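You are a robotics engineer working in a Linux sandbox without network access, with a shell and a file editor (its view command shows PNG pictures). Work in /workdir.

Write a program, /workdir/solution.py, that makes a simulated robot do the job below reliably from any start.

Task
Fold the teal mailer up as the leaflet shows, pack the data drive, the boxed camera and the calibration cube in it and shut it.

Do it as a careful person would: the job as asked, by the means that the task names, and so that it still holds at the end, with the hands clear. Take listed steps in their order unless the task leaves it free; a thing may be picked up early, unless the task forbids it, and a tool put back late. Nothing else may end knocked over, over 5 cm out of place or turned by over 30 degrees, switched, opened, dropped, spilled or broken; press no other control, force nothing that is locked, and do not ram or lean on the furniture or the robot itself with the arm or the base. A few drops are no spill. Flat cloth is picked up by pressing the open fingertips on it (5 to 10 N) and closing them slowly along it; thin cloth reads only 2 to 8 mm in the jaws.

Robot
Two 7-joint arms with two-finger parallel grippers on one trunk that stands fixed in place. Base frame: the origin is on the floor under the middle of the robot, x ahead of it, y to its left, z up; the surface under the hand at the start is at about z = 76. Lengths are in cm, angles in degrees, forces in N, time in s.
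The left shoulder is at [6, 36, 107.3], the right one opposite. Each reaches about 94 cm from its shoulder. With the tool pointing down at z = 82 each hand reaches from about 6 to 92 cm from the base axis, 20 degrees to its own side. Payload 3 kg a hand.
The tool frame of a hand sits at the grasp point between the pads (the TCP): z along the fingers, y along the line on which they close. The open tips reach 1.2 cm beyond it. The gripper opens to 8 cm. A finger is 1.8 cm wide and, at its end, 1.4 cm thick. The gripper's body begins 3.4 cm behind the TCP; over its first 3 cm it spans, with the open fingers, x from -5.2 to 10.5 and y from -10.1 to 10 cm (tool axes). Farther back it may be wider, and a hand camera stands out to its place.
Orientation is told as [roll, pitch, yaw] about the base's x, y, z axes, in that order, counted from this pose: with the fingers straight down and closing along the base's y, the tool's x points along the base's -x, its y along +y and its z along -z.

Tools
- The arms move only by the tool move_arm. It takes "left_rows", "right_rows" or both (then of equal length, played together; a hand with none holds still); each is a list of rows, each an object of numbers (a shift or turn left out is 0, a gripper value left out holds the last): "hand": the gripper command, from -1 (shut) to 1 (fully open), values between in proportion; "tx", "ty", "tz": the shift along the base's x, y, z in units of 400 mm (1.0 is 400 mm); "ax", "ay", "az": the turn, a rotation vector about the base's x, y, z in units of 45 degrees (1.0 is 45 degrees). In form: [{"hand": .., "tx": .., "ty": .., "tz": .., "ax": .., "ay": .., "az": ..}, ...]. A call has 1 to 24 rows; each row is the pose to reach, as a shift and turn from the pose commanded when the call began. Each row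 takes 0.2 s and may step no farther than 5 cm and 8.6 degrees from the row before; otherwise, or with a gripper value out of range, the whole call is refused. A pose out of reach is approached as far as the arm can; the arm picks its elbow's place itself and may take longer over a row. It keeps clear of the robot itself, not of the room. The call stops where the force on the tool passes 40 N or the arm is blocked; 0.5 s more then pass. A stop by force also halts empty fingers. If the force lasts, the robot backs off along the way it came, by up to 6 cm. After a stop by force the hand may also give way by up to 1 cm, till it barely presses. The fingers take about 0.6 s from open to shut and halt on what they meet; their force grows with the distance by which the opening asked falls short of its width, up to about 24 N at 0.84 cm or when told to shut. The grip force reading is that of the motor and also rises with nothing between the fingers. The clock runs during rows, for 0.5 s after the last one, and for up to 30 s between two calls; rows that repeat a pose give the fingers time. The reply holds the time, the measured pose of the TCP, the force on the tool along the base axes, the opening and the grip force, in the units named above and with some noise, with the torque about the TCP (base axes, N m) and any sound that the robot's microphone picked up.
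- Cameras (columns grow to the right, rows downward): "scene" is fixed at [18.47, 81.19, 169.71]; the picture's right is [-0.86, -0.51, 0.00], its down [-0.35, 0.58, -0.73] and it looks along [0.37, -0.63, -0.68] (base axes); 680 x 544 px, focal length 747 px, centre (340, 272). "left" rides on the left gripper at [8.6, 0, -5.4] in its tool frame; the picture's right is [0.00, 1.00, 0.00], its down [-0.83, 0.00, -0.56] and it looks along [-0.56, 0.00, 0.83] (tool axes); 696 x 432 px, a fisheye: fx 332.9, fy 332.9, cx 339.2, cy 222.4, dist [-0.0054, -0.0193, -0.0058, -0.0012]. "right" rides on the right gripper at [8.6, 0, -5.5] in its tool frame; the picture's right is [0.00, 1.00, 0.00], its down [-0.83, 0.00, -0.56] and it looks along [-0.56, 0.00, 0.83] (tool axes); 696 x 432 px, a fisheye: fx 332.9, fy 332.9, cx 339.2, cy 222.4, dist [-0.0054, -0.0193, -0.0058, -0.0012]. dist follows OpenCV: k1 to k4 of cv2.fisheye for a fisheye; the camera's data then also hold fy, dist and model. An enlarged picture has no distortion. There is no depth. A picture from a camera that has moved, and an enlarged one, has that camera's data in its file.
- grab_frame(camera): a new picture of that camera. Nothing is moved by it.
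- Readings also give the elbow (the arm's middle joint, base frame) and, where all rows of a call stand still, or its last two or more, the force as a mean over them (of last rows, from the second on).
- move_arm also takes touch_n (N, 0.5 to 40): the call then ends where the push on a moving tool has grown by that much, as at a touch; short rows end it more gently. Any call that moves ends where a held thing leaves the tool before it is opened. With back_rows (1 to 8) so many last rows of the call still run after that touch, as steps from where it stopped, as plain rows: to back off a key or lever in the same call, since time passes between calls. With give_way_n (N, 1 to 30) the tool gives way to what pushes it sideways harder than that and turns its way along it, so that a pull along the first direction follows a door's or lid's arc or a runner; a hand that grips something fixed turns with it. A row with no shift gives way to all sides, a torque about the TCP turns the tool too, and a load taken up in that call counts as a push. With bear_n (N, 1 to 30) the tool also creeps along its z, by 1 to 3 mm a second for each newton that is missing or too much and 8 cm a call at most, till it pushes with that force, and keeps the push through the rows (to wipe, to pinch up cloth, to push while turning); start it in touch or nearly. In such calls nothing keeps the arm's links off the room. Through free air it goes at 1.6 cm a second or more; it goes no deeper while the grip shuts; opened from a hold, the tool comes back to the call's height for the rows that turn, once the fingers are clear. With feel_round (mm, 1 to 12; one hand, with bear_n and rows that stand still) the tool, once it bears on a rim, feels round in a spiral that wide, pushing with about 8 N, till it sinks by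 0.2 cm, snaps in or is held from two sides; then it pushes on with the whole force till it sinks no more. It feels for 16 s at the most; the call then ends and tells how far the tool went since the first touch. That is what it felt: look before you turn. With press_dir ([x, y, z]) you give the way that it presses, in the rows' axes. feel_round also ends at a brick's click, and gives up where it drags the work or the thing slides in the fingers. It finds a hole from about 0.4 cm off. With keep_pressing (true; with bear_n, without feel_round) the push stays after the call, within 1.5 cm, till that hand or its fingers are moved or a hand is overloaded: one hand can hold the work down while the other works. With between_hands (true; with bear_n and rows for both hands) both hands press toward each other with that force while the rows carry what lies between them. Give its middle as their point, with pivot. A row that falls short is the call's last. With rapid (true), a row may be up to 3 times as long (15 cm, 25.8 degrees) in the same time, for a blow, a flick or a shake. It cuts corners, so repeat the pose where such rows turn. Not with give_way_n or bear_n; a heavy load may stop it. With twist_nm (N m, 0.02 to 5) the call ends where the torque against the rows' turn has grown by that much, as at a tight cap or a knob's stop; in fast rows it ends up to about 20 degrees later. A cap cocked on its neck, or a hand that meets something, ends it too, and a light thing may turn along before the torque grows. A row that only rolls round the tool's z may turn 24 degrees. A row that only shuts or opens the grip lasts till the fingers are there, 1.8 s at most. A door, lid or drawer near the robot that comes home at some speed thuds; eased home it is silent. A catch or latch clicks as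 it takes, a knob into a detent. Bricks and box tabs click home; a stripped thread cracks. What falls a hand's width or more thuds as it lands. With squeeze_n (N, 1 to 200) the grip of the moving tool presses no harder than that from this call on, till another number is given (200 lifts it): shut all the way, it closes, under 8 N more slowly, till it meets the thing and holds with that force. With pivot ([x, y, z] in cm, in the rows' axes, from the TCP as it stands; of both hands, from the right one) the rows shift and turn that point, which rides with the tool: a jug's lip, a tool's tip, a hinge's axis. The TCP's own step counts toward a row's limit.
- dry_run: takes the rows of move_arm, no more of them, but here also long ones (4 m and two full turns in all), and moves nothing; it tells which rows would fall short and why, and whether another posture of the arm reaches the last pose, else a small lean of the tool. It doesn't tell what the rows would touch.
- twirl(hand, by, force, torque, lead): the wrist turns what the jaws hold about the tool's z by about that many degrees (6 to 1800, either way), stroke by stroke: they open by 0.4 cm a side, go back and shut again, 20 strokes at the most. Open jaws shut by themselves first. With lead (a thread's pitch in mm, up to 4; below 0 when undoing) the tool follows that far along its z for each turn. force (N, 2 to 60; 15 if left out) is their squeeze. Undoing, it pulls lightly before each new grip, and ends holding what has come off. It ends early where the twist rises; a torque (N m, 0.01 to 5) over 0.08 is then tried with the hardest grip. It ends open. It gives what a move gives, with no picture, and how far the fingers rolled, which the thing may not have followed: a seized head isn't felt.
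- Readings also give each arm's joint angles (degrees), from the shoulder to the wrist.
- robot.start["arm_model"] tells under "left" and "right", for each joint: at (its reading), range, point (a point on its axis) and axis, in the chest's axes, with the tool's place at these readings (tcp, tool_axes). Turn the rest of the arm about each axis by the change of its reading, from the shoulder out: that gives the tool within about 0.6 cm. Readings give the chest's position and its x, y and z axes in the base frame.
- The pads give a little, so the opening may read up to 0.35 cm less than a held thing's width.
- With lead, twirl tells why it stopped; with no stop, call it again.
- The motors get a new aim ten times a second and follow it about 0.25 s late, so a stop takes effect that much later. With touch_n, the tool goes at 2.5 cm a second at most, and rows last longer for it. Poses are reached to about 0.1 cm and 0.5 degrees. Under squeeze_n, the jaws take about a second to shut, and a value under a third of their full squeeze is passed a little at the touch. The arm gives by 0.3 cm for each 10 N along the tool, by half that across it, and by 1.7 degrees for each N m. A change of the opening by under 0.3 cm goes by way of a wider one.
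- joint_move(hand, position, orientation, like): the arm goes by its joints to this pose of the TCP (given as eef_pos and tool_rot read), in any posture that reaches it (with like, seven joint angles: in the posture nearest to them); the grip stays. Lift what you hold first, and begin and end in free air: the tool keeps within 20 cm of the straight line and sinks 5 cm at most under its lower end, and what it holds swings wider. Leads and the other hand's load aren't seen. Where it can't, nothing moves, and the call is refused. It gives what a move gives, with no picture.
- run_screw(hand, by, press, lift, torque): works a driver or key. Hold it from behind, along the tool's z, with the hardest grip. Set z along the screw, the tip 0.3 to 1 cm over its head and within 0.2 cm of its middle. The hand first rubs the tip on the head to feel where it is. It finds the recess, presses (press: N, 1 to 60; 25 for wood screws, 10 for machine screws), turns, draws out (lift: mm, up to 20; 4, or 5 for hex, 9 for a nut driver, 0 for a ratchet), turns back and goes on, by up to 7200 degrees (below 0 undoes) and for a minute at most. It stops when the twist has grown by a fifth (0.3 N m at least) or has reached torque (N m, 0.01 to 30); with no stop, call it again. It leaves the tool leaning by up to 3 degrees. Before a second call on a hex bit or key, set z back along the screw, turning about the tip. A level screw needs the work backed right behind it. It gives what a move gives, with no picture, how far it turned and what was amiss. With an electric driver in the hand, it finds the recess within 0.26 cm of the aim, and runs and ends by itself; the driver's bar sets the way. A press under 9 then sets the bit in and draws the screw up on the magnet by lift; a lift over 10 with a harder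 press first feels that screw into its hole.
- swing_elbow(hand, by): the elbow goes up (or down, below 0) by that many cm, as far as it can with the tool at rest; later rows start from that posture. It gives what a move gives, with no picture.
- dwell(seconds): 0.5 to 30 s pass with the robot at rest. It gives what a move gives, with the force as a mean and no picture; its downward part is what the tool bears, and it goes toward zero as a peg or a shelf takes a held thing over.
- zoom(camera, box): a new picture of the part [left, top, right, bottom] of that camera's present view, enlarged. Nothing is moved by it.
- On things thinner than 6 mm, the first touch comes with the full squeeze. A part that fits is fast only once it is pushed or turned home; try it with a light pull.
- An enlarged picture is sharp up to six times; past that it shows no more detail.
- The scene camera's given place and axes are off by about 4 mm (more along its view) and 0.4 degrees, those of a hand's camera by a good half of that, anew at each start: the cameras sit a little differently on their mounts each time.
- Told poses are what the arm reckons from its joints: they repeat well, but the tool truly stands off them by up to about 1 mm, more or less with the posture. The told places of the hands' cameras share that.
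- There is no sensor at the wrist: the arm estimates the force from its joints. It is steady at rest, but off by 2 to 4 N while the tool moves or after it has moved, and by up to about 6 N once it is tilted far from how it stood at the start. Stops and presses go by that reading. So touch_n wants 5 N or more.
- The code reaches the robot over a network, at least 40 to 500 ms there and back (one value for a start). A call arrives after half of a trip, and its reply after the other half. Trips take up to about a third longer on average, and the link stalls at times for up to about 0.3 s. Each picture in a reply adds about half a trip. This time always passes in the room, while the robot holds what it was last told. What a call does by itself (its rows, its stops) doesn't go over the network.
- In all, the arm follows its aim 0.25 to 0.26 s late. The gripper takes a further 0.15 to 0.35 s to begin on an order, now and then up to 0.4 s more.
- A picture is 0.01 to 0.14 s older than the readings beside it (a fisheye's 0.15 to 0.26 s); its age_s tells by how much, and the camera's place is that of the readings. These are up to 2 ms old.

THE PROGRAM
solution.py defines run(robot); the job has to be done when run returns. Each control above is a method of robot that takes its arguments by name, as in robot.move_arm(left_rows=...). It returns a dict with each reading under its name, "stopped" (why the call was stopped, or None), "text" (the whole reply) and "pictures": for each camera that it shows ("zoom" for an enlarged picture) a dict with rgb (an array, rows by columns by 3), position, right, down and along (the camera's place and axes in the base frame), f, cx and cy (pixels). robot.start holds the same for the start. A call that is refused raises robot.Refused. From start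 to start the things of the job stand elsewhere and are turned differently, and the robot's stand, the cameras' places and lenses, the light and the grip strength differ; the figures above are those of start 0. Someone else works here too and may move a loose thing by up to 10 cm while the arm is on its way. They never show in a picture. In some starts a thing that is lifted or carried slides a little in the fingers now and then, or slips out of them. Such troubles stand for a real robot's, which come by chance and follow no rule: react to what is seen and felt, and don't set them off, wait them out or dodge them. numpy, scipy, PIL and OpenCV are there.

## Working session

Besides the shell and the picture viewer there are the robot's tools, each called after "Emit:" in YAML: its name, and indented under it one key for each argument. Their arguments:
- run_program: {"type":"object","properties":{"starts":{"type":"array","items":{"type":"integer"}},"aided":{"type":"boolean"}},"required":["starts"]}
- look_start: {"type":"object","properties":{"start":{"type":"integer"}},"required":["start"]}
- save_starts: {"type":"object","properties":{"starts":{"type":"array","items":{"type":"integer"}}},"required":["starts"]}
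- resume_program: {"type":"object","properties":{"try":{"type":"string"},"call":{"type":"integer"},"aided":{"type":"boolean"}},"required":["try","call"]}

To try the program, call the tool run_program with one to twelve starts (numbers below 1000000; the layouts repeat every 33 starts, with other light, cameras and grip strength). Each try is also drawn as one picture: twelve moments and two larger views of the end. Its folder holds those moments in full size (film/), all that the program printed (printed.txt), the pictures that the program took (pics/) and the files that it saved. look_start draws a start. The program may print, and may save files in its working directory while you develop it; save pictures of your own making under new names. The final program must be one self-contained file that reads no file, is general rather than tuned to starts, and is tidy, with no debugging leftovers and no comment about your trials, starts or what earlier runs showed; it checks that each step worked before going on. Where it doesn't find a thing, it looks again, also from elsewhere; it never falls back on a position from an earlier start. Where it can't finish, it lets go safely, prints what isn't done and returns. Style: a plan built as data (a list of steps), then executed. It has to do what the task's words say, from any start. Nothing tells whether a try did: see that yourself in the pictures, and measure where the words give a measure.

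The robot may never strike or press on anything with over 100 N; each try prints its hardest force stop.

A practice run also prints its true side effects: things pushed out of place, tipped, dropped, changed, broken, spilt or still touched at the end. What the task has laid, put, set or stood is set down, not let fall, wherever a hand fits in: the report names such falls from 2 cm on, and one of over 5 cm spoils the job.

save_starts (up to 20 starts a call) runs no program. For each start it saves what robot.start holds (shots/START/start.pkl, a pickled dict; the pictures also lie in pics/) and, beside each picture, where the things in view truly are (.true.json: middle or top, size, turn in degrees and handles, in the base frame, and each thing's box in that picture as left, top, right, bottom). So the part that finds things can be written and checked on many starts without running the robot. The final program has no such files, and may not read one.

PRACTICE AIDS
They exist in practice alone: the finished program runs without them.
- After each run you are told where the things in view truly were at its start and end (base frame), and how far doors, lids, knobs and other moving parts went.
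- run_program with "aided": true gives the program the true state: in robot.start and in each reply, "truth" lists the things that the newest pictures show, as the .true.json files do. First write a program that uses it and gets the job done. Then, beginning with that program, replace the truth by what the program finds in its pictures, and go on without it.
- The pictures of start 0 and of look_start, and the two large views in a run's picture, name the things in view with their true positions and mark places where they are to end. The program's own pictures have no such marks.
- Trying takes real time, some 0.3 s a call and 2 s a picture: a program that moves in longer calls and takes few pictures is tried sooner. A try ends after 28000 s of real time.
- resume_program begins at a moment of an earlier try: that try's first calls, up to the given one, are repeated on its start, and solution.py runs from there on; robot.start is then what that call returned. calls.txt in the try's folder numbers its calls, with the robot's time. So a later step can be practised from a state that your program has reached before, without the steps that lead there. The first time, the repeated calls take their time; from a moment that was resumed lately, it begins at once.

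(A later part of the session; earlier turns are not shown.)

```bash
cd /workdir/dev; sed -n 1,153p p4_job.py; sed -n 475,647p p4_job.py
```

```text
# ---------------------------------------------------------------- the work

class Bench:
    """What is known of the mailer, and moves given in its axes."""

    def __init__(self, robot):
        self.arms = Arms(robot)
        self.eyes = Eyes(robot, self.arms)
        self.frame, self.bend = None, dict.fromkeys(CREASES, 0.0)
        self.map = self.place = self.holder = self.snag = None
        self.attempt = 0
        self.resting, self.views, self.clicks_before = set(), [], {}
        self.things, self.tray, self.stowed, self.fallen = {}, [], set(), set()

    def world(self, stops):
        return [(self.frame @ stop[0], stop[1]) if isinstance(stop, tuple) else self.frame @ stop for stop in stops]

    def go(self, side, *stops, **options):
        self.go_both({side: stops}, **options)

    def go_both(self, paths, **options):
        self.resting -= set(paths)
        self.arms.move_both({side: self.world(stops) for side, stops in paths.items()}, **options)

    def at(self, side):
        return inv(self.frame) @ self.arms.aim[side]

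    def prepare(self, side, *stops, beside=()):
        self.arms.prepare(side, self.world(stops), self.world(beside))

    def touch_down(self, side, depth, force=8.0, step=0.3):
        require(self.arms.touch(side, shift(0, 0, -depth) @ self.arms.aim[side], force, step),
                "the hand met nothing")

    def pinch(self, side):
        require(0.1 < self.arms.jaws(side, 0) < 0.6, "the jaws did not close on the card")

    def vantage(self, side, target, attitude, height):
        """A pose within reach, in the base frame, from which the hand's camera sees the target."""
        sight = attitude[:3, :3] @ (-sin(22), 0, cos(22))
        return self.arms.links[side].within_reach(put(attitude, target + sight * height / sight[2], LENS))

    def lookout(self, side):
        """The pose, high beside the mailer, from which a hand looks at it and sets out."""
        attitude = rz(heading(self.frame)) @ along_u(side, 8)
        return self.vantage(side, apply(self.frame, (3, 0, 6)), attitude, 36)

    def reachable(self, side, pose):
        return inv(self.frame) @ self.arms.links[side].within_reach(self.frame @ pose)

    def aside(self, side):
        pose = put(along_u(side, 10), (-2, side * 27, 22))
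        return self.reachable(side, shift(max(0, 48 - (self.frame @ pose)[0, 3]), 0, 0) @ pose)

    def peer(self, poses):
        """Takes the hands as near as they get to these poses for looking, which are in the base frame."""
        self.resting -= set(poses)
        self.arms.play({side: [(pose, OPEN)] * 3 for side, pose in poses.items()})
        require(not self.arms.reading["stopped"], self.arms.reading["stopped"])

    def rest(self, *sides):
        poses = {side: self.lookout(side) for side in sides if side not in self.resting}
        if poses:
            self.peer(poses)
        self.resting |= set(sides)

    def look(self, *creases):
        """Measures the mailer's place and these creases with the free hands' cameras."""
        for _ in range(3):
            sides = [side for side in NAME if side != self.holder]
            self.rest(*sides)
            views = self.views = [self.eyes.grab(side) for side in sides]
            state = self.eyes.measure(views, self.frame, self.bend, creases)
            if state:
                self.frame, self.bend = state
                return
            if self.holder:
                self.unhold()
            else:
                self.frame = self.eyes.search(views + [self.eyes.grab()], self.bend, *ANYWHERE)
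                self.resting.clear()
        raise Trouble("the mailer was not recognised")

    def survey(self):
        """Finds the blank, calibrates the hands' cameras on it and maps the table."""
        self.peer({side: put(DOWN, (44, 14 + side * 19, 108), (0, 0, 0)) for side in NAME})
        self.frame = self.eyes.search([self.eyes.grab(side) for side in (LEFT, RIGHT, None)], {}, *ANYWHERE)
        views = []
        for side in NAME:
            front = self.vantage(side, apply(self.frame, (6, 0, 0)), rz(heading(self.frame) / 2) @ DOWN, 44)
            self.go(-side, self.aside(-side))
            self.peer({side: front})
            views.append(self.eyes.grab(side))
            self.rest(side)
        self.rest(*NAME)
        views += [self.eyes.grab(side) for side in NAME]
        self.frame = self.eyes.calibrate(views, self.eyes.search(views, {}, *ANYWHERE))
        require(min(self.eyes.support([view], self.frame, {}) for view in views) > 0.7, "the blank was not found")
        self.map = TableMap(views, self.frame)

    def glance(self, side):
        """Just before a touch: makes sure that the mailer is still where it was seen."""
        self.go(side, *[self.at(side)] * 2)
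        require(self.eyes.confirms(self.eyes.grab(side), self.frame, self.bend), "the mailer has been moved")

    def press(self, side, attitude, u, v, force, beside=()):
        """Holds the flat card down on the table."""
        spot = put(attitude, (u, v, CARD + HALF_PAD * abs(attitude[2, 0]) + 0.8))
        over = shift(0, side * 2, 12) @ spot
        self.prepare(side, over, spot, beside=beside)
        self.go(side, (over, OPEN))
        self.glance(side)
        self.go(side, spot)
        self.touch_down(side, 2.0)
        self.holder = side
        self.arms.bear(side, force)

    def slide(self, side, spot, way):
        """Sets the shut fingertips on a thing, at this pose in the base frame, and draws it along the table."""
        self.arms.move(side, (self.arms.aim[side], 0.0), shift(0, 0, 5) @ spot, *[shift(0, 0, 1.5) @ spot] * 2)
        self.touch_down(side, 2.3, 7, 0.15)
        down = shift(0, 0, -0.2) @ self.arms.aim[side]
        self.arms.move(side, down, down, shift(*way, 0) @ down, step=0.3)
        self.arms.rise(side, 9)

    def hold(self, side):
        """Has this hand hold the blank down by the flat side wall on its side."""
        if self.holder != side:
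            if self.holder:
                self.unhold()
                self.look()
            others = [put(along_v(-side, 20), (u, side, 9)) for u in (-3, 3)]
            self.press(side, along_u(side, 8), 0, side * 18.2, 20, others)

    def unhold(self):
        if self.holder:
            side, self.holder = self.holder, None
            self.arms.rise(side, 8)
            self.go(side, self.aside(side))
            self.rest(side)

    def let_go(self):
        """Opens both hands and takes them back and up, from wherever they are."""
        arms, holder, self.holder = self.arms, self.holder, None
        for side in sorted(set(NAME) - self.resting, key=lambda side: side == holder):
            arms.aim[side] = arms.pose(side)
            if arms.aim[side][2, 3] < TABLE + 28:
                arms.play({side: [(arms.aim[side], min(OPEN, max(arms.gap[side], arms.width(side) + 1.5)))]})
                arms.play({side: [arms.aim[side] @ shift(0, 0, -7)]}, step=2)
                arms.play({side: [shift(0, 0, max(0, TABLE + 30 - arms.aim[side][2, 3])) @ arms.aim[side]]})



class Packing(Folding):
    """From the tray into the box."""

    def find(self, item):
        """Looks for an item where it was last seen, where the first one lay, and then all over the table."""
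        near = [self.things[item][:2, 3]] if item in self.things else []
        for x, y in near + self.tray + LOOKOUTS:
            self.peer({RIGHT: self.vantage(RIGHT, vec(x, y, TABLE), DOWN, 36)})
            view = self.eyes.grab(RIGHT)
            pose = (self.eyes.find_anyhow if item in self.fallen else self.eyes.find)(view, item, (x + 3, y), 24)
            if pose is not None:
                later = {other: self.eyes.find(view, other, pose[:2, 3], 18) for other in ITEMS[ITEMS.index(item) + 1:]}
                self.things = {thing: seen for thing, seen in {item: pose, **later}.items() if seen is not None}
                self.tray = self.tray or [pose[:2, 3]]
                return pose
        raise Trouble("the %s was not found" % item.name)

    def way_to_grip(self, item, pose):
        """The turn of the item's axes and the tilt of the tool with which both it and its place are in reach."""
        def cost(choice):
            grip = self.grip_on(item, choice[1])
            ends = pose @ rz(choice[0]) @ grip, self.frame @ shift(*item.route[-1]) @ grip
            spare = min(self.arms.links[RIGHT].spare(end) for end in ends)
            overhang = max(0, self.bend["back"] + self.bend["lid"] - 92 - choice[1])
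            return 40 * max(0, 1.5 - spare) + 10 * overhang + 5 * choice[1] + abs(wrap(heading(pose) + choice[0] - 10))

        return min(((spin, tilt) for spin in range(0, 360, item.period) for tilt in (0, 6, 12, 18)), key=cost)

    @staticmethod
    def grip_on(item, tilt):
        """The tool's pose in the axes of the item, whose origin is the middle of its underside."""
        return put(along_v(RIGHT, 0, -tilt), (-item.behind, 0, item.size[2] - item.depth))

    def holds(self, item):
        return abs(self.arms.width(RIGHT) - item.size[1]) < 0.45

    def clearance(self, item, points):
        """How far each set of points is, at the least, from the box, its lid and the items that wait."""
        blocks = [(self.frame, (11.9, 19.4, 6.15)), (self.frame @ shift(6.2, 0, 0), (1.5, 26.2, 22))]
        blocks += [(pose, other.size) for other, pose in self.things.items() if other is not item]
        return np.min([(abs(apply(inv(pose), points)) - np.multiply(size, (0.5, 0.5, 1))).max(-1).min(-1)
                       for pose, size in blocks], 0)

    def way_out(self, item, pose, tool):
        """The shift of the item that gives the open hand room, or None if it has room or would gain none."""
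        fingers = apply(tool, grid((0, 0, TIP), (HALF_PAD, (item.size[1] / 2 + 2.6) / 4, 0), (1, 4, 0)))
        hand = np.vstack([fingers, apply(tool, grid((2.65, 0, -3.4), (1.96, 2, 0), (4, 5, 0)))])
        rim = apply(pose, grid((0, 0, 0), np.divide(item.size, 8), (4, 4, 0)))
        snagged = self.snag is not None and np.linalg.norm((self.snag - pose)[:2, 3]) < 1
        if self.clearance(item, hand) > 0 and not snagged:
            return None
        ways = grid((0, 0, 0), (0.5, 0.5, 0), (18, 18, 0))[:, None]
        floor = self.map.amid if pose[2, 3] > TABLE + 0.1 else np.minimum(self.map.room, self.map.inward)
        length = np.linalg.norm(ways[:, 0], axis=1)
        lack = np.maximum(0, 1 - self.clearance(item, hand + ways))
        lack += np.maximum(0, 1.2 - self.map.read(floor, np.vstack([fingers, rim]) + ways).min(1)) / 2
        for k in (0.25, 0.5, 0.75, 1):
            lack += np.maximum(0, min(0.5, self.clearance(item, rim)) - self.clearance(item, rim + k * ways))
        best = (10 * lack + length + 99 * (snagged & (length < 1.5))).argmin()
        return ways[best, 0, :2] if length[best] else None

    def pick(self, item, pose):
        """Grips the item; tells the tool's pose in the item's axes, and how its top looks from there."""
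        arms = self.arms
        for attempt in range(6):
            spin, tilt = self.way_to_grip(item, pose)
            grip = self.grip_on(item, tilt)
            over = shift(0, 0, 9) @ pose @ rz(spin) @ grip
            if attempt == 0:
                arms.move(RIGHT, shift(0, 0, 14) @ over)
                arms.prepare(RIGHT, [over, shift(0, 0, -9) @ over, self.frame @ shift(-3, -19.5, 7) @ grip,
                                     self.frame @ shift(0, 0, 7) @ grip, self.frame @ grip])
            arms.move(RIGHT, *[(over, OPEN)] * 3)
            last, pose = pose, self.eyes.find_anyhow(self.eyes.grab(RIGHT), item, pose[:2, 3], 11, 0.08)
            require(pose is not None, "the %s is no longer where it was" % item.name)
            spin += round(wrap(heading(last) - heading(pose)) / item.period) * item.period
            self.things[item] = pose
            goal = pose @ rz(spin) @ grip
            if np.linalg.norm((pose - last)[:3, 3]) < 1.5:
                way = self.way_out(item, pose, goal) if attempt < 4 else None
                if way is None:
                    break
                top = pose @ rz(spin) @ put(along_v(RIGHT, 0, -tilt), (0, 0, item.size[2] + HALF_PAD * sin(tilt)))
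                self.slide(RIGHT, top, way)
                pose, self.snag = shift(*way, 0) @ pose, None
        arms.move(RIGHT, (shift(0, 0, 3.2) @ goal, item.size[1] + 1.6))
        self.snag = pose if arms.touch(RIGHT, goal, 9, 0.5) else None
        require(self.snag is None, "a finger met something beside the " + item.name)
        arms.jaws(RIGHT, 0)
        view, pose = self.eyes.grab(RIGHT), arms.pose(RIGHT) @ inv(grip)
        require(self.holds(item) and self.eyes.gripped(view, item, pose @ rz(-spin)),
                "the jaws did not close on the middle of the " + item.name)
        return grip, self.eyes.learn(view, item, pose)

    def seat(self, item, grip, face):
        """The tool's pose in the item's axes, as the hand's camera now shows it."""
        self.go(RIGHT, *[self.at(RIGHT)] * 2)
        view, tool = self.eyes.grab(RIGHT), self.arms.pose(RIGHT)
        pose = self.eyes.held(view, face, tool @ inv(grip))
        require(pose is not None and self.holds(item), "the %s has slid too far in the jaws" % item.name)
        return inv(pose) @ tool

    def lower(self, item, grip, face):
        """Lowers the item into the box, a little to one side if it is blocked; tells the rest of the tool's way."""
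        for side in (0, -1, 1):
            grip = self.seat(item, grip, face)
            route = [shift(*np.multiply(item.leeway, side)) @ self.above_walls(shift(*point) @ grip)
                     for point in ((*item.route[0][:2], OVER_WALL), *item.route)]
            self.go(RIGHT, route[0])
            if not self.arms.touch(RIGHT, self.frame @ route[1], 10, 0.5):
                return route[2:]
            if side == 1 and apply(self.at(RIGHT) @ inv(grip), (0, 0, item.size[2]))[2] < WALL - 0.4:
                return []                   # it rests on another item and is still clear of the lid
            self.go(RIGHT, route[0], step=2)
        raise Trouble("the %s does not go into the box" % item.name)

    def pack(self, item):
        """Carries the item low to the box's side, lifts it over the wall and sets it down inside."""
        self.unhold()
        self.go(LEFT, self.aside(LEFT))
        pose = self.find(item)
        if self.inside(pose):
            self.stowed.add(item)
            return
        grip, face = self.pick(item, pose)
        picked = self.at(RIGHT)
        lifted = shift(0, 0, 3.7) @ picked
        way = [picked, lifted, shift(0, min(0, -25.5 - picked[1, 3]), 0) @ lifted]
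        way += [shift(u, v, 4.1) @ grip for u, v in ((1, -25.5), (-3, -19.5))]
        try:
            self.go(RIGHT, lifted, step=2)
            self.go(RIGHT, *way[2:], step=3)
            grip = self.seat(item, grip, face)
            way += [shift(u, v, OVER_WALL) @ grip for u, v in ((-3, -14), (-2, item.route[0][1]))]
            self.go(RIGHT, *way[-2:], step=3)
            self.glance(LEFT)
            rest = self.lower(item, grip, face)
        except Trouble:
            self.put_back(item, way)
            raise
        for stop in rest:
            self.go(RIGHT, stop, step=0.6)
        self.arms.jaws(RIGHT, item.size[1] + 0.6)
        self.things[item], down = self.frame @ shift(*item.route[-1]), self.at(RIGHT)
        self.go(RIGHT, shift(0, 0, 6) @ down, shift(-3, 0, 8) @ down, step=2)
        self.go(RIGHT, shift(-8, -4, 22) @ grip)

    @staticmethod
    def above_walls(pose):
        """This pose of the tool, raised if the gripper's body would be down on the walls."""
        return shift(0, 0, max(0, 1.85 + abs(pose[2, 0]) * 2 - apply(pose, (0, 0, TIP))[2])) @ pose

    def put_back(self, item, way):
        """Takes the item back the way that it came and sets it down, if it is still in the jaws."""
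        self.arms.aim[RIGHT] = self.arms.pose(RIGHT)
        if self.holds(item):
            reached = np.argmin([np.linalg.norm((stop - self.at(RIGHT))[:3, 3]) for stop in way[1:]]) + 1
            self.go(RIGHT, *way[reached:0:-1], step=3)
            self.arms.touch(RIGHT, self.frame @ way[0], 8, 0.5)
        self.things[item] = self.arms.pose(RIGHT)
        self.fallen.add(item)

    def inside(self, pose):
        return pose is not None and (abs(apply(inv(self.frame), pose[:3, 3])[:2]) < (4.5, 7.5)).all()

    def packed(self, item):
        """Whether the item has been seen in the box."""
        return item in self.stowed or any(self.inside(self.eyes.find(view, item, self.frame[:2, 3], 8))
                                          for view in self.views)
```

```bash
cd /workdir/dev; sed -n 1,290p p3_eyes.py
```

```text
CREASES = [name for name in PANELS if name != "base"]
LEAST = dict.fromkeys(("lid", ("outer", LEFT), ("outer", RIGHT)), -1)      # creases that are never bent backward
ANYWHERE = (57, 14, 0), (9, 11, 17)        # the middle and the steps to each side of a search of the whole table
TRUST = 10, 10, 6, 10, 10, 10, 30, 30, 30, 30, 15, 15      # in a hand camera's told place and axes, and in six joints
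TRAY_FLOOR = TABLE + 0.38
CELL = 0.25
ON_TABLE = (0.15, 0, 0, 0, 0, 0), (0, 0.15, 0, 0, 0, 0), (0, 0, 0, 0, 0, 2)      # ways for an item to move
ANY_WAY = ON_TABLE + ((0, 0, 0.2, 0, 0, 0), (0, 0, 0, 4, 0, 0), (0, 0, 0, 0, 4, 0))
PROPPED = (0.9, (18, 0, 0)), (0.9, (0, 10, 0)), (1.6, (35, 0, 0)), (3, (0, 5, 0))      # on the rim or another item
IN_JAWS = (0.15, 0, 0, 0, 0, 0), (0, 0, 0.15, 0, 0, 0), (0, 0, 0, 0, 2, 0)


def cells(counts, cell, height):
    """The middles of so many cells, round about the origin."""
    middles = (np.indices(counts).transpose(1, 2, 0) - (np.array(counts) - 1) / 2) * cell
    return np.dstack([middles, np.full(counts, height)])


def drawn(drawing):
    """Shades from a drawing with one letter to a cell, darkest to lightest."""
    return np.transpose([[".:-=+*#".index(letter) for letter in row] for row in drawing.split()][::-1])


def marker(code):
    """The shades of one of the cube's faces: the given squares in a black ring in a white one."""
    squares = np.kron(np.pad(np.pad(drawn(code) / 6, 1), 1, constant_values=1), np.ones((7, 7)))
    return ndimage.gaussian_filter(np.log(ndimage.gaussian_filter(squares, 1.5) + 0.25), 2)[3::5, 3::5]


class Print:
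    """What is printed on a top face, in shades on a grid of cells."""

    def __init__(self, shades, cell, height, part=slice(None)):
        self.cell, self.height = cell, height
        self.points, shades = cells(shades.shape, cell, height)[part], shades[part]
        waves = [[unit(np.cos(np.pi * k * (np.arange(n) + 0.5) / n)) for k in range(1 + int(n * cell / 2.5))]
                 for n in shades.shape]
        self.sheens = np.float32([np.outer(a, b) for a in waves[0] for b in waves[1]])
        shades = shades - np.tensordot(np.tensordot(self.sheens, shades), self.sheens, 1)
        self.shades = np.float32(shades / np.linalg.norm(shades))

    def likeness(self, patch):
        """The correlation with each window of a patch of cells, smooth changes of brightness left aside."""
        def fit(layer, pattern):
            return cv2.matchTemplate(layer, pattern, cv2.TM_CCORR)

        patch = np.float32(patch - patch.mean())
        rest = fit(patch ** 2 + 2e-4, np.ones_like(self.shades)) - sum(fit(patch, sheen) ** 2 for sheen in self.sheens)
        return fit(patch, self.shades) / np.sqrt(np.maximum(rest, 1e-2))

    def align(self, view, pose, freedoms, counts=None):
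        """Moves the thing in the given ways till the print agrees best with the picture; tells how well it does."""
        layer, count = view.whiteness(apply(pose, (0, 0, self.height)), self.cell), len(freedoms)

        def moved(x):
            change = x @ np.array(freedoms)
            return pose @ shift(*change[:3]) @ turn(change[3:], 1, vec(0, 0, self.height))

        def unlike(x):
            return 0.001 * x @ x - self.likeness(view.patch(layer, apply(moved(x), self.points))).item()

        start = min(grid([0] * count, [1.5] * count, counts or [0] * count), key=unlike)
        best = optimize.minimize(unlike, start, method="Nelder-Mead", options=dict(
            initial_simplex=start + np.eye(count + 1, count), xatol=0.03, fatol=1e-3))
        return 0.001 * best.x @ best.x - best.fun, moved(best.x)


@dataclass(eq=False)
class Item:
    name: str
    size: tuple
    depth: float        # how far below its top, and
    behind: float       # how far behind its middle the fingertips grip it
    route: tuple        # its underside's way in the box, on which the camera nudges the drive aside
    leeway: tuple       # how far to shift that way if it is blocked
    period: int         # the turn after which it has the same shape
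    like: float         # the correlation that its print has with a picture of it at the least
    faces: list         # the shades of its top, then of the faces that may come up if it rolls over


DRIVE = Item("data drive", (8.0, 4.5, 1.8), 1.3, 0.6, ((0.5, -2.9, 1.35),), (0.4, 0.3, 0), 180, 0.92, [drawn("""
    ............................
    ............................
    ............................
    ...::::::::::::::::::::::...
    ..-**********************-..
    ..=######################=..
    ..=#********************#=..
    ..=#********************#=..
    ..=######################=..
    ..-**********************-..
    ...::::::::::::::::::::::...
    ............................
    ............................
    ............................""")])
CAMERA = Item("boxed camera", (10.0, 3.6, 2.6), 1.4, 0.8,
              ((0, 2.4, 1.3), (0, -0.9, 1.3), (0, 3.4, 1.3), (0.4, 3.4, 0.6)), (0.4, 0, 0), 180, 0.7, [drawn("""
    ======================================
    ======================================
    =+**+*==========++==+*=========+======
    =*#*##*#**+*##*###*#*#*+=====+=-=+====
    =*#*+##+###*##****##*##=====+:...:====
    =+*==**#*+#+****+***+**+=====.....-===
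    ============================-.....-===
    =============================.....-===
    ==++==+++====+=++=++++======+-...:+===
    =+********+++*******+*+======+=-=+====
    =+**+***++=+***++*+++*+=======+++=====
    =====+================================
    ======================================""")])
CUBE = Item("calibration cube", (2.8, 2.8, 2.8), 1.1, 0.0, ((-1, -0.5, 1.45),), (0, 0.6, 0), 90, 0.81, [
    marker(code) for code in ("#### .##. .### .#..", "#.#. #..# .##. #.#.", "###. #.## #### ....",
                              ".#.. .### #.#. ...#", "..#. ...# #..# #.##")])
ITEMS = DRIVE, CAMERA, CUBE


def lying(x, y, yaw, z=TABLE):
    return shift(x, y, z) @ rz(yaw)


def carried_by(name):
    """The panel and all panels that hang on it."""
    return [name] + [panel for child in CREASES if PANELS[child][0] == name for panel in carried_by(child)]


def bent_to(bend, name, angle):
    """These creases with one of them changed; a side wall is upright only when it is doubled over."""
    bend = {**bend, name: angle}
    if name[0] == "outer":
        bend["top", name[1]] = np.interp(angle, (30, 45, 80), (0, 42, 86))
        bend["inner", name[1]] = np.interp(angle, (30, 45, 80), (0, 45, 94))
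    return bend


def score(match):
    return match[0]


def softened(misses, scale):
    """Misses, with those far beyond the scale counting for little."""
    return np.sign(misses) * scale * np.sqrt(np.log1p((misses / scale) ** 2))


def spread(points, places):
    """The points, in base axes, at each of the places (x, y, yaw) on the table."""
    turned = (points[:, 0] + 1j * points[:, 1]) * np.exp(1j * np.radians(places[:, 2:]))
    return np.stack([turned.real + places[:, :1], turned.imag + places[:, 1:2],
                     np.broadcast_to(points[:, 2] + TABLE, turned.shape)], -1)


def grid(middle, steps, counts):
    axes = [m + step * np.arange(-count, count + 1) for m, step, count in zip(middle, steps, counts)]
    return np.stack(np.meshgrid(*axes, indexing="ij"), -1).reshape(-1, len(axes))


class Eyes:
    """Finds things by fitting their models to the pictures."""

    def __init__(self, robot, arms):
        self.robot, self.arms = robot, arms
        self.errors = {side: np.zeros(len(TRUST)) for side in NAME}

    @staticmethod
    def mounted(view, errors):
        """Where a hand's camera truly is, with these errors of its seat and of the arm's joint readings."""
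        pose = np.eye(4)
        for (point, axis), error in zip(view.hinges, errors[6:]):
            pose = pose @ turn(axis, error, point)
        return pose @ view.told @ shift(*errors[:3]) @ turn(errors[3:6], 1)

    def grab(self, side=None):
        """A new view from a hand's camera, or from the fixed one."""
        camera = NAME.get(side, "scene")
        hinges = list(zip(*self.arms.links[side].forward(self.arms.joints(side))[1:])) if side else ()
        view = View(self.robot.grab_frame(camera=camera)["pictures"][camera], self.arms.balls(), side, hinges)
        if side:
            view.pose = self.mounted(view, self.errors[side])
        return view

    @staticmethod
    def outlines(views, parts, names, reach):
        return [Outline(view, parts, names, view.signal, view.teal, reach) for view in views]

    def support(self, views, frame, bend, names=PANELS):
        """The share of the model's outline that lies on edges in the pictures."""
        found = np.concatenate([o.support() for o in self.outlines(views, mailer_parts(frame, bend), names, 3)])
        return found.sum() / (len(found) + 10)

    @staticmethod
    def search(views, bend, middle, counts):
        """The place, round about the given one, at which the mailer covers the most teal."""
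        points = np.vstack([apply(pose, solid.inside) for pose, solid in mailer_parts(np.eye(4), bend).values()])
        places = [middle]
        for steps, kept in (((3, 3, 10), 80), ((1, 1, 3), 5), ((0.4, 0.4, 1), 1)):
            places, counts = np.vstack([grid(place, steps, counts) for place in places]), (2, 2, 2)
            spots = spread(points, places)
            places = places[np.argsort(-sum(view.read(view.mailer, spots).sum(1) for view in views))[:kept]]
        return lying(*places[0])

    def fit(self, views, frame, bend, creases, names=PANELS, reaches=(8, 4, 2.5)):
        """Refines the mailer's place and these creases till the outline of the named panels lies on the edges.

        The two hands' cameras may disagree a little about the place; it is taken midway.
        """
        def state(x):
            changed = {name: max(bend[name] + d, LEAST.get(name, -90)) for name, d in zip(creases, x[5:])}
            return frame @ lying(*x[:3], 0), {**bend, **changed}

        def misses(x):
            parts = mailer_parts(*state(x))
            off = [o.misses(parts, shift(*o.view.side * 0.25 * np.tanh(x[3:5]), 0) @ o.view.pose) for o in outlines]
            return np.concatenate(off + [x[:3], 3 * x[3:5], x[5:] / 6])

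        x = np.zeros(5 + len(creases))
        for reach in reaches:
            outlines = self.outlines(views, mailer_parts(*state(x)), names, reach)
            x = optimize.least_squares(misses, x, loss="cauchy", f_scale=reach / 4, max_nfev=8).x
        return state(x)

    def merit(self, views, frame, bend, names):
        """How well the mailer in this state covers the teal, and the named panels lie on edges."""
        parts = mailer_parts(frame, bend)
        cover = sum(cv2.sumElems(view.mailer * view.silhouette(parts))[0] for view in views)
        return cover / 25 + sum((o.found * np.exp(-(o.offset / 2.5) ** 2) - 0.4).sum()
                                for o in self.outlines(views, parts, names, 4))

    def scan(self, views, frame, bend, name):
        """Sets one crease to about the expected angle, unless another agrees clearly better with the pictures."""
        def best(angles):
            return max((self.merit(views, frame, bent_to(bend, name, angle), carried_by(name))
                        - min(12, 0.1 * (angle - bend[name]) ** 2), angle) for angle in angles)

        near, wide = np.arange(-3, 3.1), np.arange(-16, 96 if name == "lid" else 125, 4.0)
        return bent_to(bend, name, max(best(bend[name] + near), best(best(wide)[1] + near))[1])

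    def settle(self, views, frame, bend, creases):
        """The mailer's state, from a fair guess of its place; the listed creases may be at any angle."""
        moved = {panel for name in creases for panel in carried_by(name)}
        frame, _ = self.fit(views, frame, bend, [], [name for name in PANELS if name not in moved], (14, 8, 4))
        loose = list(dict.fromkeys([*creases, "back", "front"]))
        for name in loose:
            bend = self.scan(views, frame, bend, name)
        loose += [name for name in ("lid", ("outer", LEFT), ("outer", RIGHT)) if name not in loose]
        return self.fit(views, frame, bend, loose, reaches=(6, 4, 3, 2.5))

    def measure(self, views, frame, bend, creases):
        """The mailer's place and creases, or None if no state of it agrees with the pictures."""
        states = [self.settle(views, frame, bend, creases)]
        for guess in range(4):
            if self.support(views, *states[-1]) > 0.7:
                break
            start = states[-1] if guess % 2 else (frame, bend)
            if guess != 1:
                start = self.search(views, start[1], (*frame[:2, 3], heading(frame)), (6, 6, 5)), start[1]
            states.append(self.settle(views, *start, creases))
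        best = max(states, key=lambda state: self.merit(views, *state, PANELS))
        return best if self.support(views, *best) > 0.5 else None

    @staticmethod
    def confirms(view, frame, bend):
        """Whether the mailer covers clearly less teal at no place round about than where it is believed to be."""
        def cover(place):
            return cv2.sumElems(view.mailer * view.silhouette(mailer_parts(place, bend)))[0]

        near = max(cover(frame @ shift(*way, 0)) for way in grid((0, 0), (0.5, 0.5), (1, 1)))
        far = max(cover(frame @ shift(*way, 0)) for way in grid((0, 0), (1.6, 1.6), (1, 1)) if way.any())
        return near > max(far, 0)

    @staticmethod
    def match(view, item, shades, near, reach):
        """How like this face the best spot within reach of a point is, and the pose of the item's underside there."""
        layer, face = view.whiteness(vec(*near, TABLE), CELL), Print(shades, CELL, item.size[2])
        area, matches = cells(tuple(np.add(shades.shape, 2 * round(reach / CELL))), CELL, face.height), []
        for yaw in range(0, 360, 5):
            pose = lying(*near, yaw, TRAY_FLOOR)
            likeness = face.likeness(view.patch(layer, apply(pose, area)))
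            best = np.unravel_index(likeness.argmax(), likeness.shape)
            matches.append((likeness[best], pose @ shift(*(np.multiply(best, CELL) - reach), 0)))
        poses = []
        for _, pose in sorted(matches, key=score, reverse=True)[:4]:
            if view.read(view.wood, apply(pose, grid((0, 0, 0), np.add(item.size, 2) / 2, (1, 1, 0)))).mean() > 0.6:
                pose[2, 3] = TABLE
            poses.append(face.align(view, pose, ON_TABLE))
        return max(poses, key=score)

    def find(self, view, item, near, reach):
        """The pose of an item that lies flat, if it is seen within reach of this point."""
        likeness, pose = self.match(view, item, item.faces[0], near, reach)
```

```bash
cd /workdir/dev; sed -n 290,416p p3_eyes.py; cat x_stage.py
```

```text
        likeness, pose = self.match(view, item, item.faces[0], near, reach)
        return pose if likeness > item.like else None

    def find_anyhow(self, view, item, near, reach, sure=0.0):
        """The same for one that may have rolled over or lie on something; gives the pose by which to grip it."""
        likeness, pose, shades = max([(*self.match(view, item, shades, near, reach), shades)
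                                      for shades in item.faces], key=score)
        face, top = Print(shades, CELL, item.size[2]), vec(0, 0, item.size[2])
        sight = view.pose[:3, 3] - apply(pose, top)
        starts = [shift(*sight / sight[2] * (TABLE + height - pose[2, 3])) @ pose @ turn(tilt, sign, top)
                  for height, tilt in PROPPED for sign in (-1, 1)]
        better, aslant = max([face.align(view, start, ANY_WAY) for start in starts], key=score)
        if better > likeness + 0.025:
            pitch = 0 if item is CUBE else np.clip(-math.degrees(aslant[2, 0]), -12, 12)
            likeness, pose = better, put(rz(heading(aslant)) @ ry(pitch), apply(aslant, top / 2), top / 2)
        return pose if likeness > item.like - sure * (np.linalg.norm(pose[:2, 3] - near) < 1.5) else None

    @staticmethod
    def gripped(view, item, pose):
        """Whether the item is between the jaws in about this pose."""
        for shades in item.faces:
            part = view.frames(apply(pose, cells(shades.shape, CELL, item.size[2])), 8).all(1)
            likeness, seen = Print(shades, CELL, item.size[2], part).align(view, pose, ON_TABLE, (3, 3, 0))
            if likeness > 0.5 and np.linalg.norm((seen - pose)[:3, 3]) < 1:
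                return True
        return False

    @staticmethod
    def learn(view, item, pose):
        """The item's print as this view shows it."""
        points = apply(pose, cells([round((length - 1) / 0.15) for length in item.size[:2]], 0.15, item.size[2]))
        layer = view.whiteness(apply(pose, (0, 0, item.size[2])), 0.15)
        return Print(view.patch(layer, points), 0.15, item.size[2], view.frames(points, 4).all(1))

    @staticmethod
    def held(view, face, pose):
        """The pose of a thing with this print that may have slid in the jaws."""
        likeness, pose = face.align(view, pose, IN_JAWS, (6, 5, 3))
        return pose if likeness > 0.55 else None

    def calibrate(self, views, frame):
        """Finds the errors of the hands' cameras from views of the flat blank; tells where that lies."""
        def errors(x):
            return dict(zip(NAME, x[3:].reshape(2, -1)))

        def poses(x):
            return [self.mounted(view, errors(x)[view.side]) for view in views]

        def misses(x):
            parts = mailer_parts(frame @ lying(*x[:3], 0), {})
            off = np.concatenate([o.misses(parts, pose) for o, pose in zip(outlines, poses(x))])
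            return np.r_[softened(off, reach / 4), x[3:] * np.tile(TRUST, 2)]

        x = np.zeros(3 + 2 * len(TRUST))
        for reach in (10, 5, 3, 2.5):
            for view, pose in zip(views, poses(x)):
                view.pose = pose
            outlines = self.outlines(views, mailer_parts(frame @ lying(*x[:3], 0), {}), PANELS, reach)
            x = optimize.least_squares(misses, x, max_nfev=10).x
        self.errors = errors(x)
        return frame @ lying(*x[:3], 0)


class TableMap:
    """Distances from the table's edge (inward), from what stands on it (room) and from its bare top (amid).

    The mailer's own place counts as bare.
    """

    CELL, CORNER, SHAPE = 0.5, vec(15, -70), (210, 290)

    def __init__(self, views, frame):
        spots = np.dstack([np.indices(self.SHAPE).transpose(1, 2, 0) * self.CELL + self.CORNER,
                           np.full(self.SHAPE, TABLE)])
        wood = np.any([view.read(view.wood, spots) > 0.5 for view in views], 0)
        blank = np.zeros(self.SHAPE, np.uint8)
        for _, _, _, outline in PANELS.values():
            corners = (apply(frame, [(*corner, 0) for corner in outline])[:, :2] - self.CORNER) / self.CELL
            cv2.fillPoly(blank, [corners[:, ::-1].round().astype(np.int32)], 1)
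        blank = ndimage.binary_dilation(blank)
        labels, _ = ndimage.label(ndimage.binary_opening(ndimage.binary_closing(wood | blank), iterations=2))
        bare = labels == np.bincount(labels[blank & (labels > 0)]).argmax()
        table = np.zeros(self.SHAPE, np.uint8)
        top = ndimage.binary_opening(bare & wood & ~ndimage.binary_dilation(blank), iterations=2)
        cv2.fillPoly(table, [cv2.convexHull(np.argwhere(top)[:, ::-1].astype(np.int32))], 1)
        self.inward = ndimage.distance_transform_edt(table) * self.CELL
        self.room = ndimage.distance_transform_edt(bare | (self.inward < 1.6)) * self.CELL
        self.amid = ndimage.distance_transform_edt(~bare) * self.CELL

    def read(self, layer, points):
        return ndimage.map_coordinates(layer, np.moveaxis((points[..., :2] - self.CORNER) / self.CELL, -1, 0), order=1)

    def best_place(self, frame, needs):
        """The handiest place that meets these needs and that the mailer can be slid to."""
        now = vec(*frame[:2, 3], heading(frame))
        places = np.vstack([now, grid((53, 16, 0), (1, 1, 4), (14, 18, 5))])
        points, needed = needs.room * (1, 1, 0), needs.room[:, 2]
        cost = (((places - (53, 9, 0)) / (5, 8, 6)) ** 2).sum(1)
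        cost += 40 * np.maximum(0, 0.8 - self.read(self.inward, spread(needs.feet, places)).min(1)) ** 2
        cost += 10 * np.maximum(0, needed - self.read(self.room, spread(points, places))).max(1) ** 2
        for side, point, distance in needs.reach:
            out = spread(np.array([point]), places)[:, 0, :2] - (SHOULDER[0], side * SHOULDER[1])
            cost += 4 * np.maximum(0, np.linalg.norm(out, axis=1) - distance) ** 2
        on_way = np.minimum(np.minimum(needed, 1.3), self.read(self.room, spread(points, now[None])))
        pinch, lack = vec(-HINGE_U, 0, 0)[None], 0
        for k in np.arange(1, 8) / 8:
            between = now + k * (places - now)
            between[:, :2] += (k * spread(pinch, places) + (1 - k) * spread(pinch, now[None])
                               - spread(pinch, between))[:, 0, :2]
            lack = np.maximum(lack, (on_way - self.read(self.room, spread(points, between))).max(1))
        cost += 15 * lack ** 2
        cost[0] -= 1
        return lying(*places[cost.argmin()])


# What a place has to offer: points (u, v, radius) with bare table round them, points that must be on the table,
# and points with the farthest that they may be from a shoulder.
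Needs = namedtuple("Needs", "room feet reach")
SHOULDER = 6, 36
WING_ROOM = [(6.4, s * 13.0, 7.0) for s in NAME]
LID_ROOM = [(u, s * v, room) for u, v, room in ((25.5, 3, 4.0), (25, 6, 2.0)) for s in NAME]
FLAT_ROOM = [(u, v, 1.8) for name in PANELS if name not in carried_by("lid")
             for u, v, _ in (*SLABS[name].corners[::2], *SLABS[name].points[::10])]
BLANK = Needs(np.array(FLAT_ROOM + LID_ROOM + WING_ROOM), np.array([(u, v, 0) for u in (-5.8, 5.8) for v in (-20, 20)]),
              [(LEFT, (22.2, 3, 0), 78.0)])
BOX = Needs(np.array([(u, v, 7.0) for u in (-3, 0, 5.7) for v in (-9.5, 9.5)] + WING_ROOM),
            np.array([(u, v, 0) for u in (-5.0, 5.8) for v in (-9.5, 9.5)]), [(RIGHT, (0, 3.4, 0), 79.0)])
TRIES = 16
LEFT_TO_DO = {it: 4 for it in ITEMS}
real_pack = Packing.pack
RNG = None
def staged(self, item):
    global RNG
    if RNG is None: RNG = np.random.default_rng(int(self.frame[0, 3] * 1000)); self.home = {it: AID.item(it) for it in ITEMS}
    if not LEFT_TO_DO[item]: return real_pack(self, item)
    self.unhold(); self.go(LEFT, self.aside(LEFT))
    pose = self.find(item)
    grip, face = self.pick(item, pose)
    self.go(RIGHT, shift(0, 0, 3.9) @ self.at(RIGHT), step=2)
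    home = inv(self.frame) @ self.home[item]
    home = min((home @ rz(k) for k in range(0, 360, item.period)), key=lambda p: abs(wrap(heading(self.frame @ p) - 10)))
    lifted = shift(0, 0, 3.9) @ home @ grip
    way = [shift(0, min(0, -25.5 - lifted[1, 3]), 0) @ lifted] + [shift(u, v, 4.3) @ grip for u, v in ((1, -25.5), (-3, -19.5), (-3, -15))]
    rows = Arms.track(lifted, 0, way, 1, 8); k = int(len(rows) * RNG.random() ** 1.7)
    goal = shift(*RNG.uniform(-1, 1, 2), 0.5) @ rows[k][0] @ ry(RNG.uniform(-10, 10)) @ rx(RNG.uniform(-8, 8))
    self.go(RIGHT, goal, step=3); self.arms.jaws(RIGHT, item.size[1] + 1.5); self.arms.wait(1)
    LEFT_TO_DO[item] -= 1; self.things[item] = self.arms.pose(RIGHT); self.fallen.add(item)
    t = AID.T[item.name]; log('>> STAGED', item.name, k, len(rows), apply(inv(self.frame), t['centre']), 'tilt', t.get('tilt'))
    self.let_go()
Packing.pack = staged
def stop(self, *a): raise ValueError('end of test')
Job.wing = stop
```

```bash
cd /workdir/dev; sed -n 1,75p p0_geo.py; ls /workdir/runs | tail -12; cat mkres.py; cat res.py
```

```text
"""Folds the teal mailer, packs the data drive, the boxed camera and the calibration cube in it, and shuts it.

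The mailer is a model of hinged panels that is fitted to the hands' pictures after every step; the items are found
by the print on their tops.  One hand holds the card while the other folds it, always past the wanted angle, because
it springs back.  make_plan lists the steps with their checks, and run carries them out.  Units: cm, degrees, N.
"""
import math
import re
from collections import namedtuple
from dataclasses import dataclass

import cv2
import numpy as np
from scipy import ndimage, optimize
from scipy.spatial.transform import Rotation

LEFT, RIGHT = 1, -1
NAME = {LEFT: "left", RIGHT: "right"}
TABLE = 76.0


class Trouble(Exception):
    """A step has not done what it should."""


def require(condition, complaint):
    if not condition:
        raise Trouble(complaint)


# ---------------------------------------------------------------- geometry

def vec(*x):
    return np.array(x, float)


def sin(deg):
    return math.sin(math.radians(deg))


def cos(deg):
    return math.cos(math.radians(deg))


def shift(*xyz):
    pose = np.eye(4)
    pose[:3, 3] = xyz
    return pose


def turn(axis, deg, about=(0, 0, 0)):
    pose = np.eye(4)
    pose[:3, :3] = Rotation.from_rotvec(np.multiply(axis, deg), degrees=True).as_matrix()
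    pose[:3, 3] = about - pose[:3, :3] @ about
    return pose


def rx(deg):
    return turn((1, 0, 0), deg)


def ry(deg):
    return turn((0, 1, 0), deg)


def rz(deg):
    return turn((0, 0, 1), deg)


def apply(pose, points):
    return np.asarray(points, float) @ pose[:3, :3].T + pose[:3, 3]


def inv(pose):
    return np.linalg.inv(pose)
074_start88
077_start111
077_start116
077_start148
077_start151
077_start60
077_start88
077_start99
078_start148
078_start151
078_start88
078_start99
import sys,pickle,zlib,base64
S=pickle.load(open(sys.argv[1]+'/states.pkl','rb')); k=[k for k in S if sys.argv[2] in k][0]; R=S[k]
open('/tmp/res.py','w').write('import zlib, base64\nRESUME = pickle.loads(zlib.decompress(base64.b64decode(%r)))\n'%base64.b64encode(zlib.compress(pickle.dumps(R),9)).decode())
print(k,'call',R['aid'][3])
import sys,glob,re
# compact summary of runs
for run in sorted(sum([glob.glob('/workdir/runs/'+a+'*') for a in sys.argv[1:]],[])):
    L=open(run+'/log.txt').read().split('\n'); out=[]; step=''
    for l in L:
        if l.startswith('====='): step=l[6:]
        if l.startswith('>>'): out.append('   '+l[:210])
        if l.startswith('----') and 'est' in l:
            e=[float(x) for x in re.search(r'err (\S+)',l)[1].split(',')]
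            T=dict((k,int(v)) for k,v in re.findall(r'(\w+)=(-?\d+)',l.split('||')[0])); E=dict((k,int(v)) for k,v in re.findall(r'(\w+)=(-?\d+)',l.split('||')[1]))
            bad=[f'{k}{T[k]}/{E.get(k,0)}' for k in T if abs(T[k]-E.get(k,0))>(2 if k=='B' else 12 if k[1:] in('o','t','i','fe') else 5)]
            if max(map(abs,e[:2]))>.28 or abs(e[2])>1 or bad: out.append(f'   ? {step[:26]} {e} {bad}')
            last=l
    print(run.split('/')[-1],re.search(r'at \[.*?\] \S+',last)[0],last[last.find('[('):].replace(' ','') if '[(' in last else ''); print('\n'.join(out))
```

```bash
cd /workdir/dev; sed -n 75,230p p1_arm.py
```

```text
        trials = []
        for seed in [now] + self.SEEDS:
            start = self.follow(vec(*seed), path[0], 16)
            if any(abs(start - known).max() < 8 for _, known in trials):
                continue
            joints, worst = start, 0
            for pose in path:
                joints = self.follow(joints, pose)
                worst = np.maximum(worst, self.strain(joints, pose, other))
                if worst.max() > 3:
                    break
            trials.append(((worst ** 2).sum() + 0.001 * abs(start - now).max(), start))
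        trials.sort(key=lambda trial: trial[0])
        return [start for cost, start in trials if cost < trials[0][0] + 0.5]


class Arms:
    """Both arms: turns poses into rows and keeps track of what was last commanded."""

    def __init__(self, robot):
        self.robot = robot
        self.reading, self.clicks = robot.start, 0
        self.aim = {side: self.pose(side) for side in NAME}
        self.gap = {side: min(OPEN, self.width(side)) for side in NAME}
        self.links = {side: Linkage(robot.start["arm_model"][name], robot.start["chest position"])
                      for side, name in NAME.items()}

    def pose(self, side):
        roll, pitch, yaw = self.reading[NAME[side] + "_tool_rot"]
        return shift(*self.reading[NAME[side] + "_eef_pos"]) @ rz(yaw) @ ry(pitch) @ rx(roll) @ DOWN

    def force(self, side):
        return vec(*self.reading[NAME[side] + "_contact_force"])

    def joints(self, side):
        return vec(*self.reading[NAME[side] + "_joint angles"])

    def width(self, side):
        return self.reading[NAME[side] + "_grip_width"]

    def note(self, reply):
        self.reading = reply
        self.clicks += sum(line.count("click") for line in reply["text"].splitlines() if line.startswith("heard"))
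        return reply

    @staticmethod
    def track(pose, gap, stops, step, swing):
        """Rows (pose, opening) through the stops; a stop is a pose or a pair of pose and opening."""
        rows = []
        for stop in stops:
            goal, goal_gap = stop if isinstance(stop, tuple) else (stop, gap)
            move, spin = goal[:3, 3] - pose[:3, 3], rotvec(pose, goal)
            count = max(1, math.ceil(max(np.linalg.norm(move) / step, np.linalg.norm(spin) / swing) - 1e-6))
            for k in np.arange(1, count + 1) / count:
                rows.append((shift(*(k * move)) @ turn(spin, k, pose[:3, 3]) @ pose, goal_gap))
            pose, gap = goal, goal_gap
        return rows

    def play(self, paths, step=4.0, swing=8.0, patience=10, **options):
        """Moves the hands through their stops; tells whether they got to the end unstopped."""
        tracks = {side: self.track(self.aim[side], self.gap[side], stops, step, swing) for side, stops in paths.items()}
        length = max(map(len, tracks.values()))
        for rows in tracks.values():
            rows += rows[-1:] * (length - len(rows))
        for first in range(0, length, 24):
            call = {}
            for side, rows in tracks.items():
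                start, call[NAME[side] + "_rows"] = self.aim[side], []
                for pose, gap in rows[first:first + 24]:
                    values = (*(pose[:3, 3] - start[:3, 3]) / 40, *rotvec(start, pose) / 45, gap / 4 - 1)
                    call[NAME[side] + "_rows"].append(
                        dict(zip(("tx", "ty", "tz", "ax", "ay", "az", "hand"), map(float, values))))
                    self.aim[side], self.gap[side] = pose, gap
            reply = self.note(self.robot.move_arm(**call, **options))
            short = any(np.linalg.norm((self.pose(side) - self.aim[side])[:3, 3])
                        > 0.8 + 0.04 * np.linalg.norm(self.force(side)) for side in paths)
            if reply["stopped"] or short or "bear_n" in options:
                for side in paths:
                    self.aim[side] = self.pose(side)
                done = self.rows_done(reply)
                if done is not None and first + done < length and patience:
                    rest = {side: rows[first + done:] for side, rows in tracks.items()}
                    return self.play(rest, step, swing, patience - 1, **options)
                if reply["stopped"] or "bear_n" not in options:
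                    return False
        return True

    def rows_done(self, reply):
        """If a call has ended early for a harmless reason: after how many of its rows the path goes on."""
        sprung = re.search(r"row (\d+) \((\w+) hand\): the held thing left", reply["stopped"] or "")
        if sprung and self.gap[LEFT if sprung[2] == "left" else RIGHT] > 0:
            return int(sprung[1]) - 1       # card that was only being pushed has snapped off the fingers
        short = re.findall(r"row (\d+): [^;]*; short by ([\d.]+) cm", reply["text"])
        if short and not reply["stopped"] and float(short[-1][1]) < 4:
            return int(short[-1][0])        # the arm could only come near to a pose on the way
        return None

    def move(self, side, *stops, **options):
        self.move_both({side: stops}, **options)

    def move_both(self, paths, **options):
        if not self.play(paths, **options):
            reasons = [line for line in self.reading["text"].splitlines() if "reach" in line]
            raise Trouble(self.reading["stopped"] or " ".join(reasons) or "an arm did not get where it was sent")

    def touch(self, side, goal, force=6.0, step=0.3):
        """Goes towards the goal till the hand meets something; tells whether it did."""
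        self.play({side: [goal]}, step=step, touch_n=force)
        return bool(self.reading["stopped"])

    def bear(self, side, force, **options):
        """Presses down and keeps doing so."""
        self.play({side: [self.aim[side]] * 3}, bear_n=force, keep_pressing=True, press_dir=[0, 0, -1], **options)

    def jaws(self, side, gap, **options):
        self.move(side, (self.aim[side], gap), **options)
        return self.width(side)

    def prepare(self, side, stops, beside=()):
        """Takes, in free air, the posture that suits the stops to come and leaves the other hand room for its own."""
        start, link, now = self.aim[side], self.links[-side], self.joints(-side)
        path = [start] + [pose for pose, _ in self.track(start, 0, stops, 6, 12)]
        centres, radii = zip(link.balls(now), *[link.balls(link.follow(now, pose, 16)) for pose in beside])
        angles = Rotation.from_matrix((start @ inv(DOWN))[:3, :3]).as_euler("xyz", degrees=True)
        for joints in self.links[side].good_starts(path, (np.vstack(centres), np.hstack(radii)), self.joints(side)):
            if abs(joints - self.joints(side)).max() > 10:
                try:
                    self.note(self.robot.joint_move(hand=NAME[side], position=start[:3, 3].tolist(),
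                                                    orientation=angles.tolist(), like=joints.tolist()))
                except self.robot.Refused:
                    continue
                self.aim[side] = self.pose(side)
                require(not self.reading["stopped"], self.reading["stopped"])
            return
        raise Trouble("the %s arm found no way into a fit posture" % NAME[side])

    def wait(self, seconds):
        self.note(self.robot.dwell(seconds=seconds))

    def rise(self, side, height):
        """Takes the hand straight up from wherever it has come to rest."""
        self.aim[side] = self.pose(side)
        self.play({side: [shift(0, 0, 2) @ self.aim[side]]}, step=1)
        self.aim[side] = self.pose(side)
        self.move(side, shift(0, 0, height - 2) @ self.aim[side])

    def balls(self):
        """Centres and radii of balls that cover both arms with their fingers."""
        centres, radii = [], []
        for side, link in self.links.items():
            half = self.width(side) / 2
            fingers = [(0, way * (half + y), z) for way in (-1, 1) for y, z in ((0.7, 0.4), (1.1, -1.2), (2, -2.8))]
            arm = link.balls(self.joints(side))
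            centres += [arm[0], apply(self.pose(side), fingers + [(0, y, -6) for y in (-4, 4)])]
            radii += [arm[1], [1.4] * 6 + [2.6] * 2]
        return np.vstack(centres), np.concatenate(radii)
```

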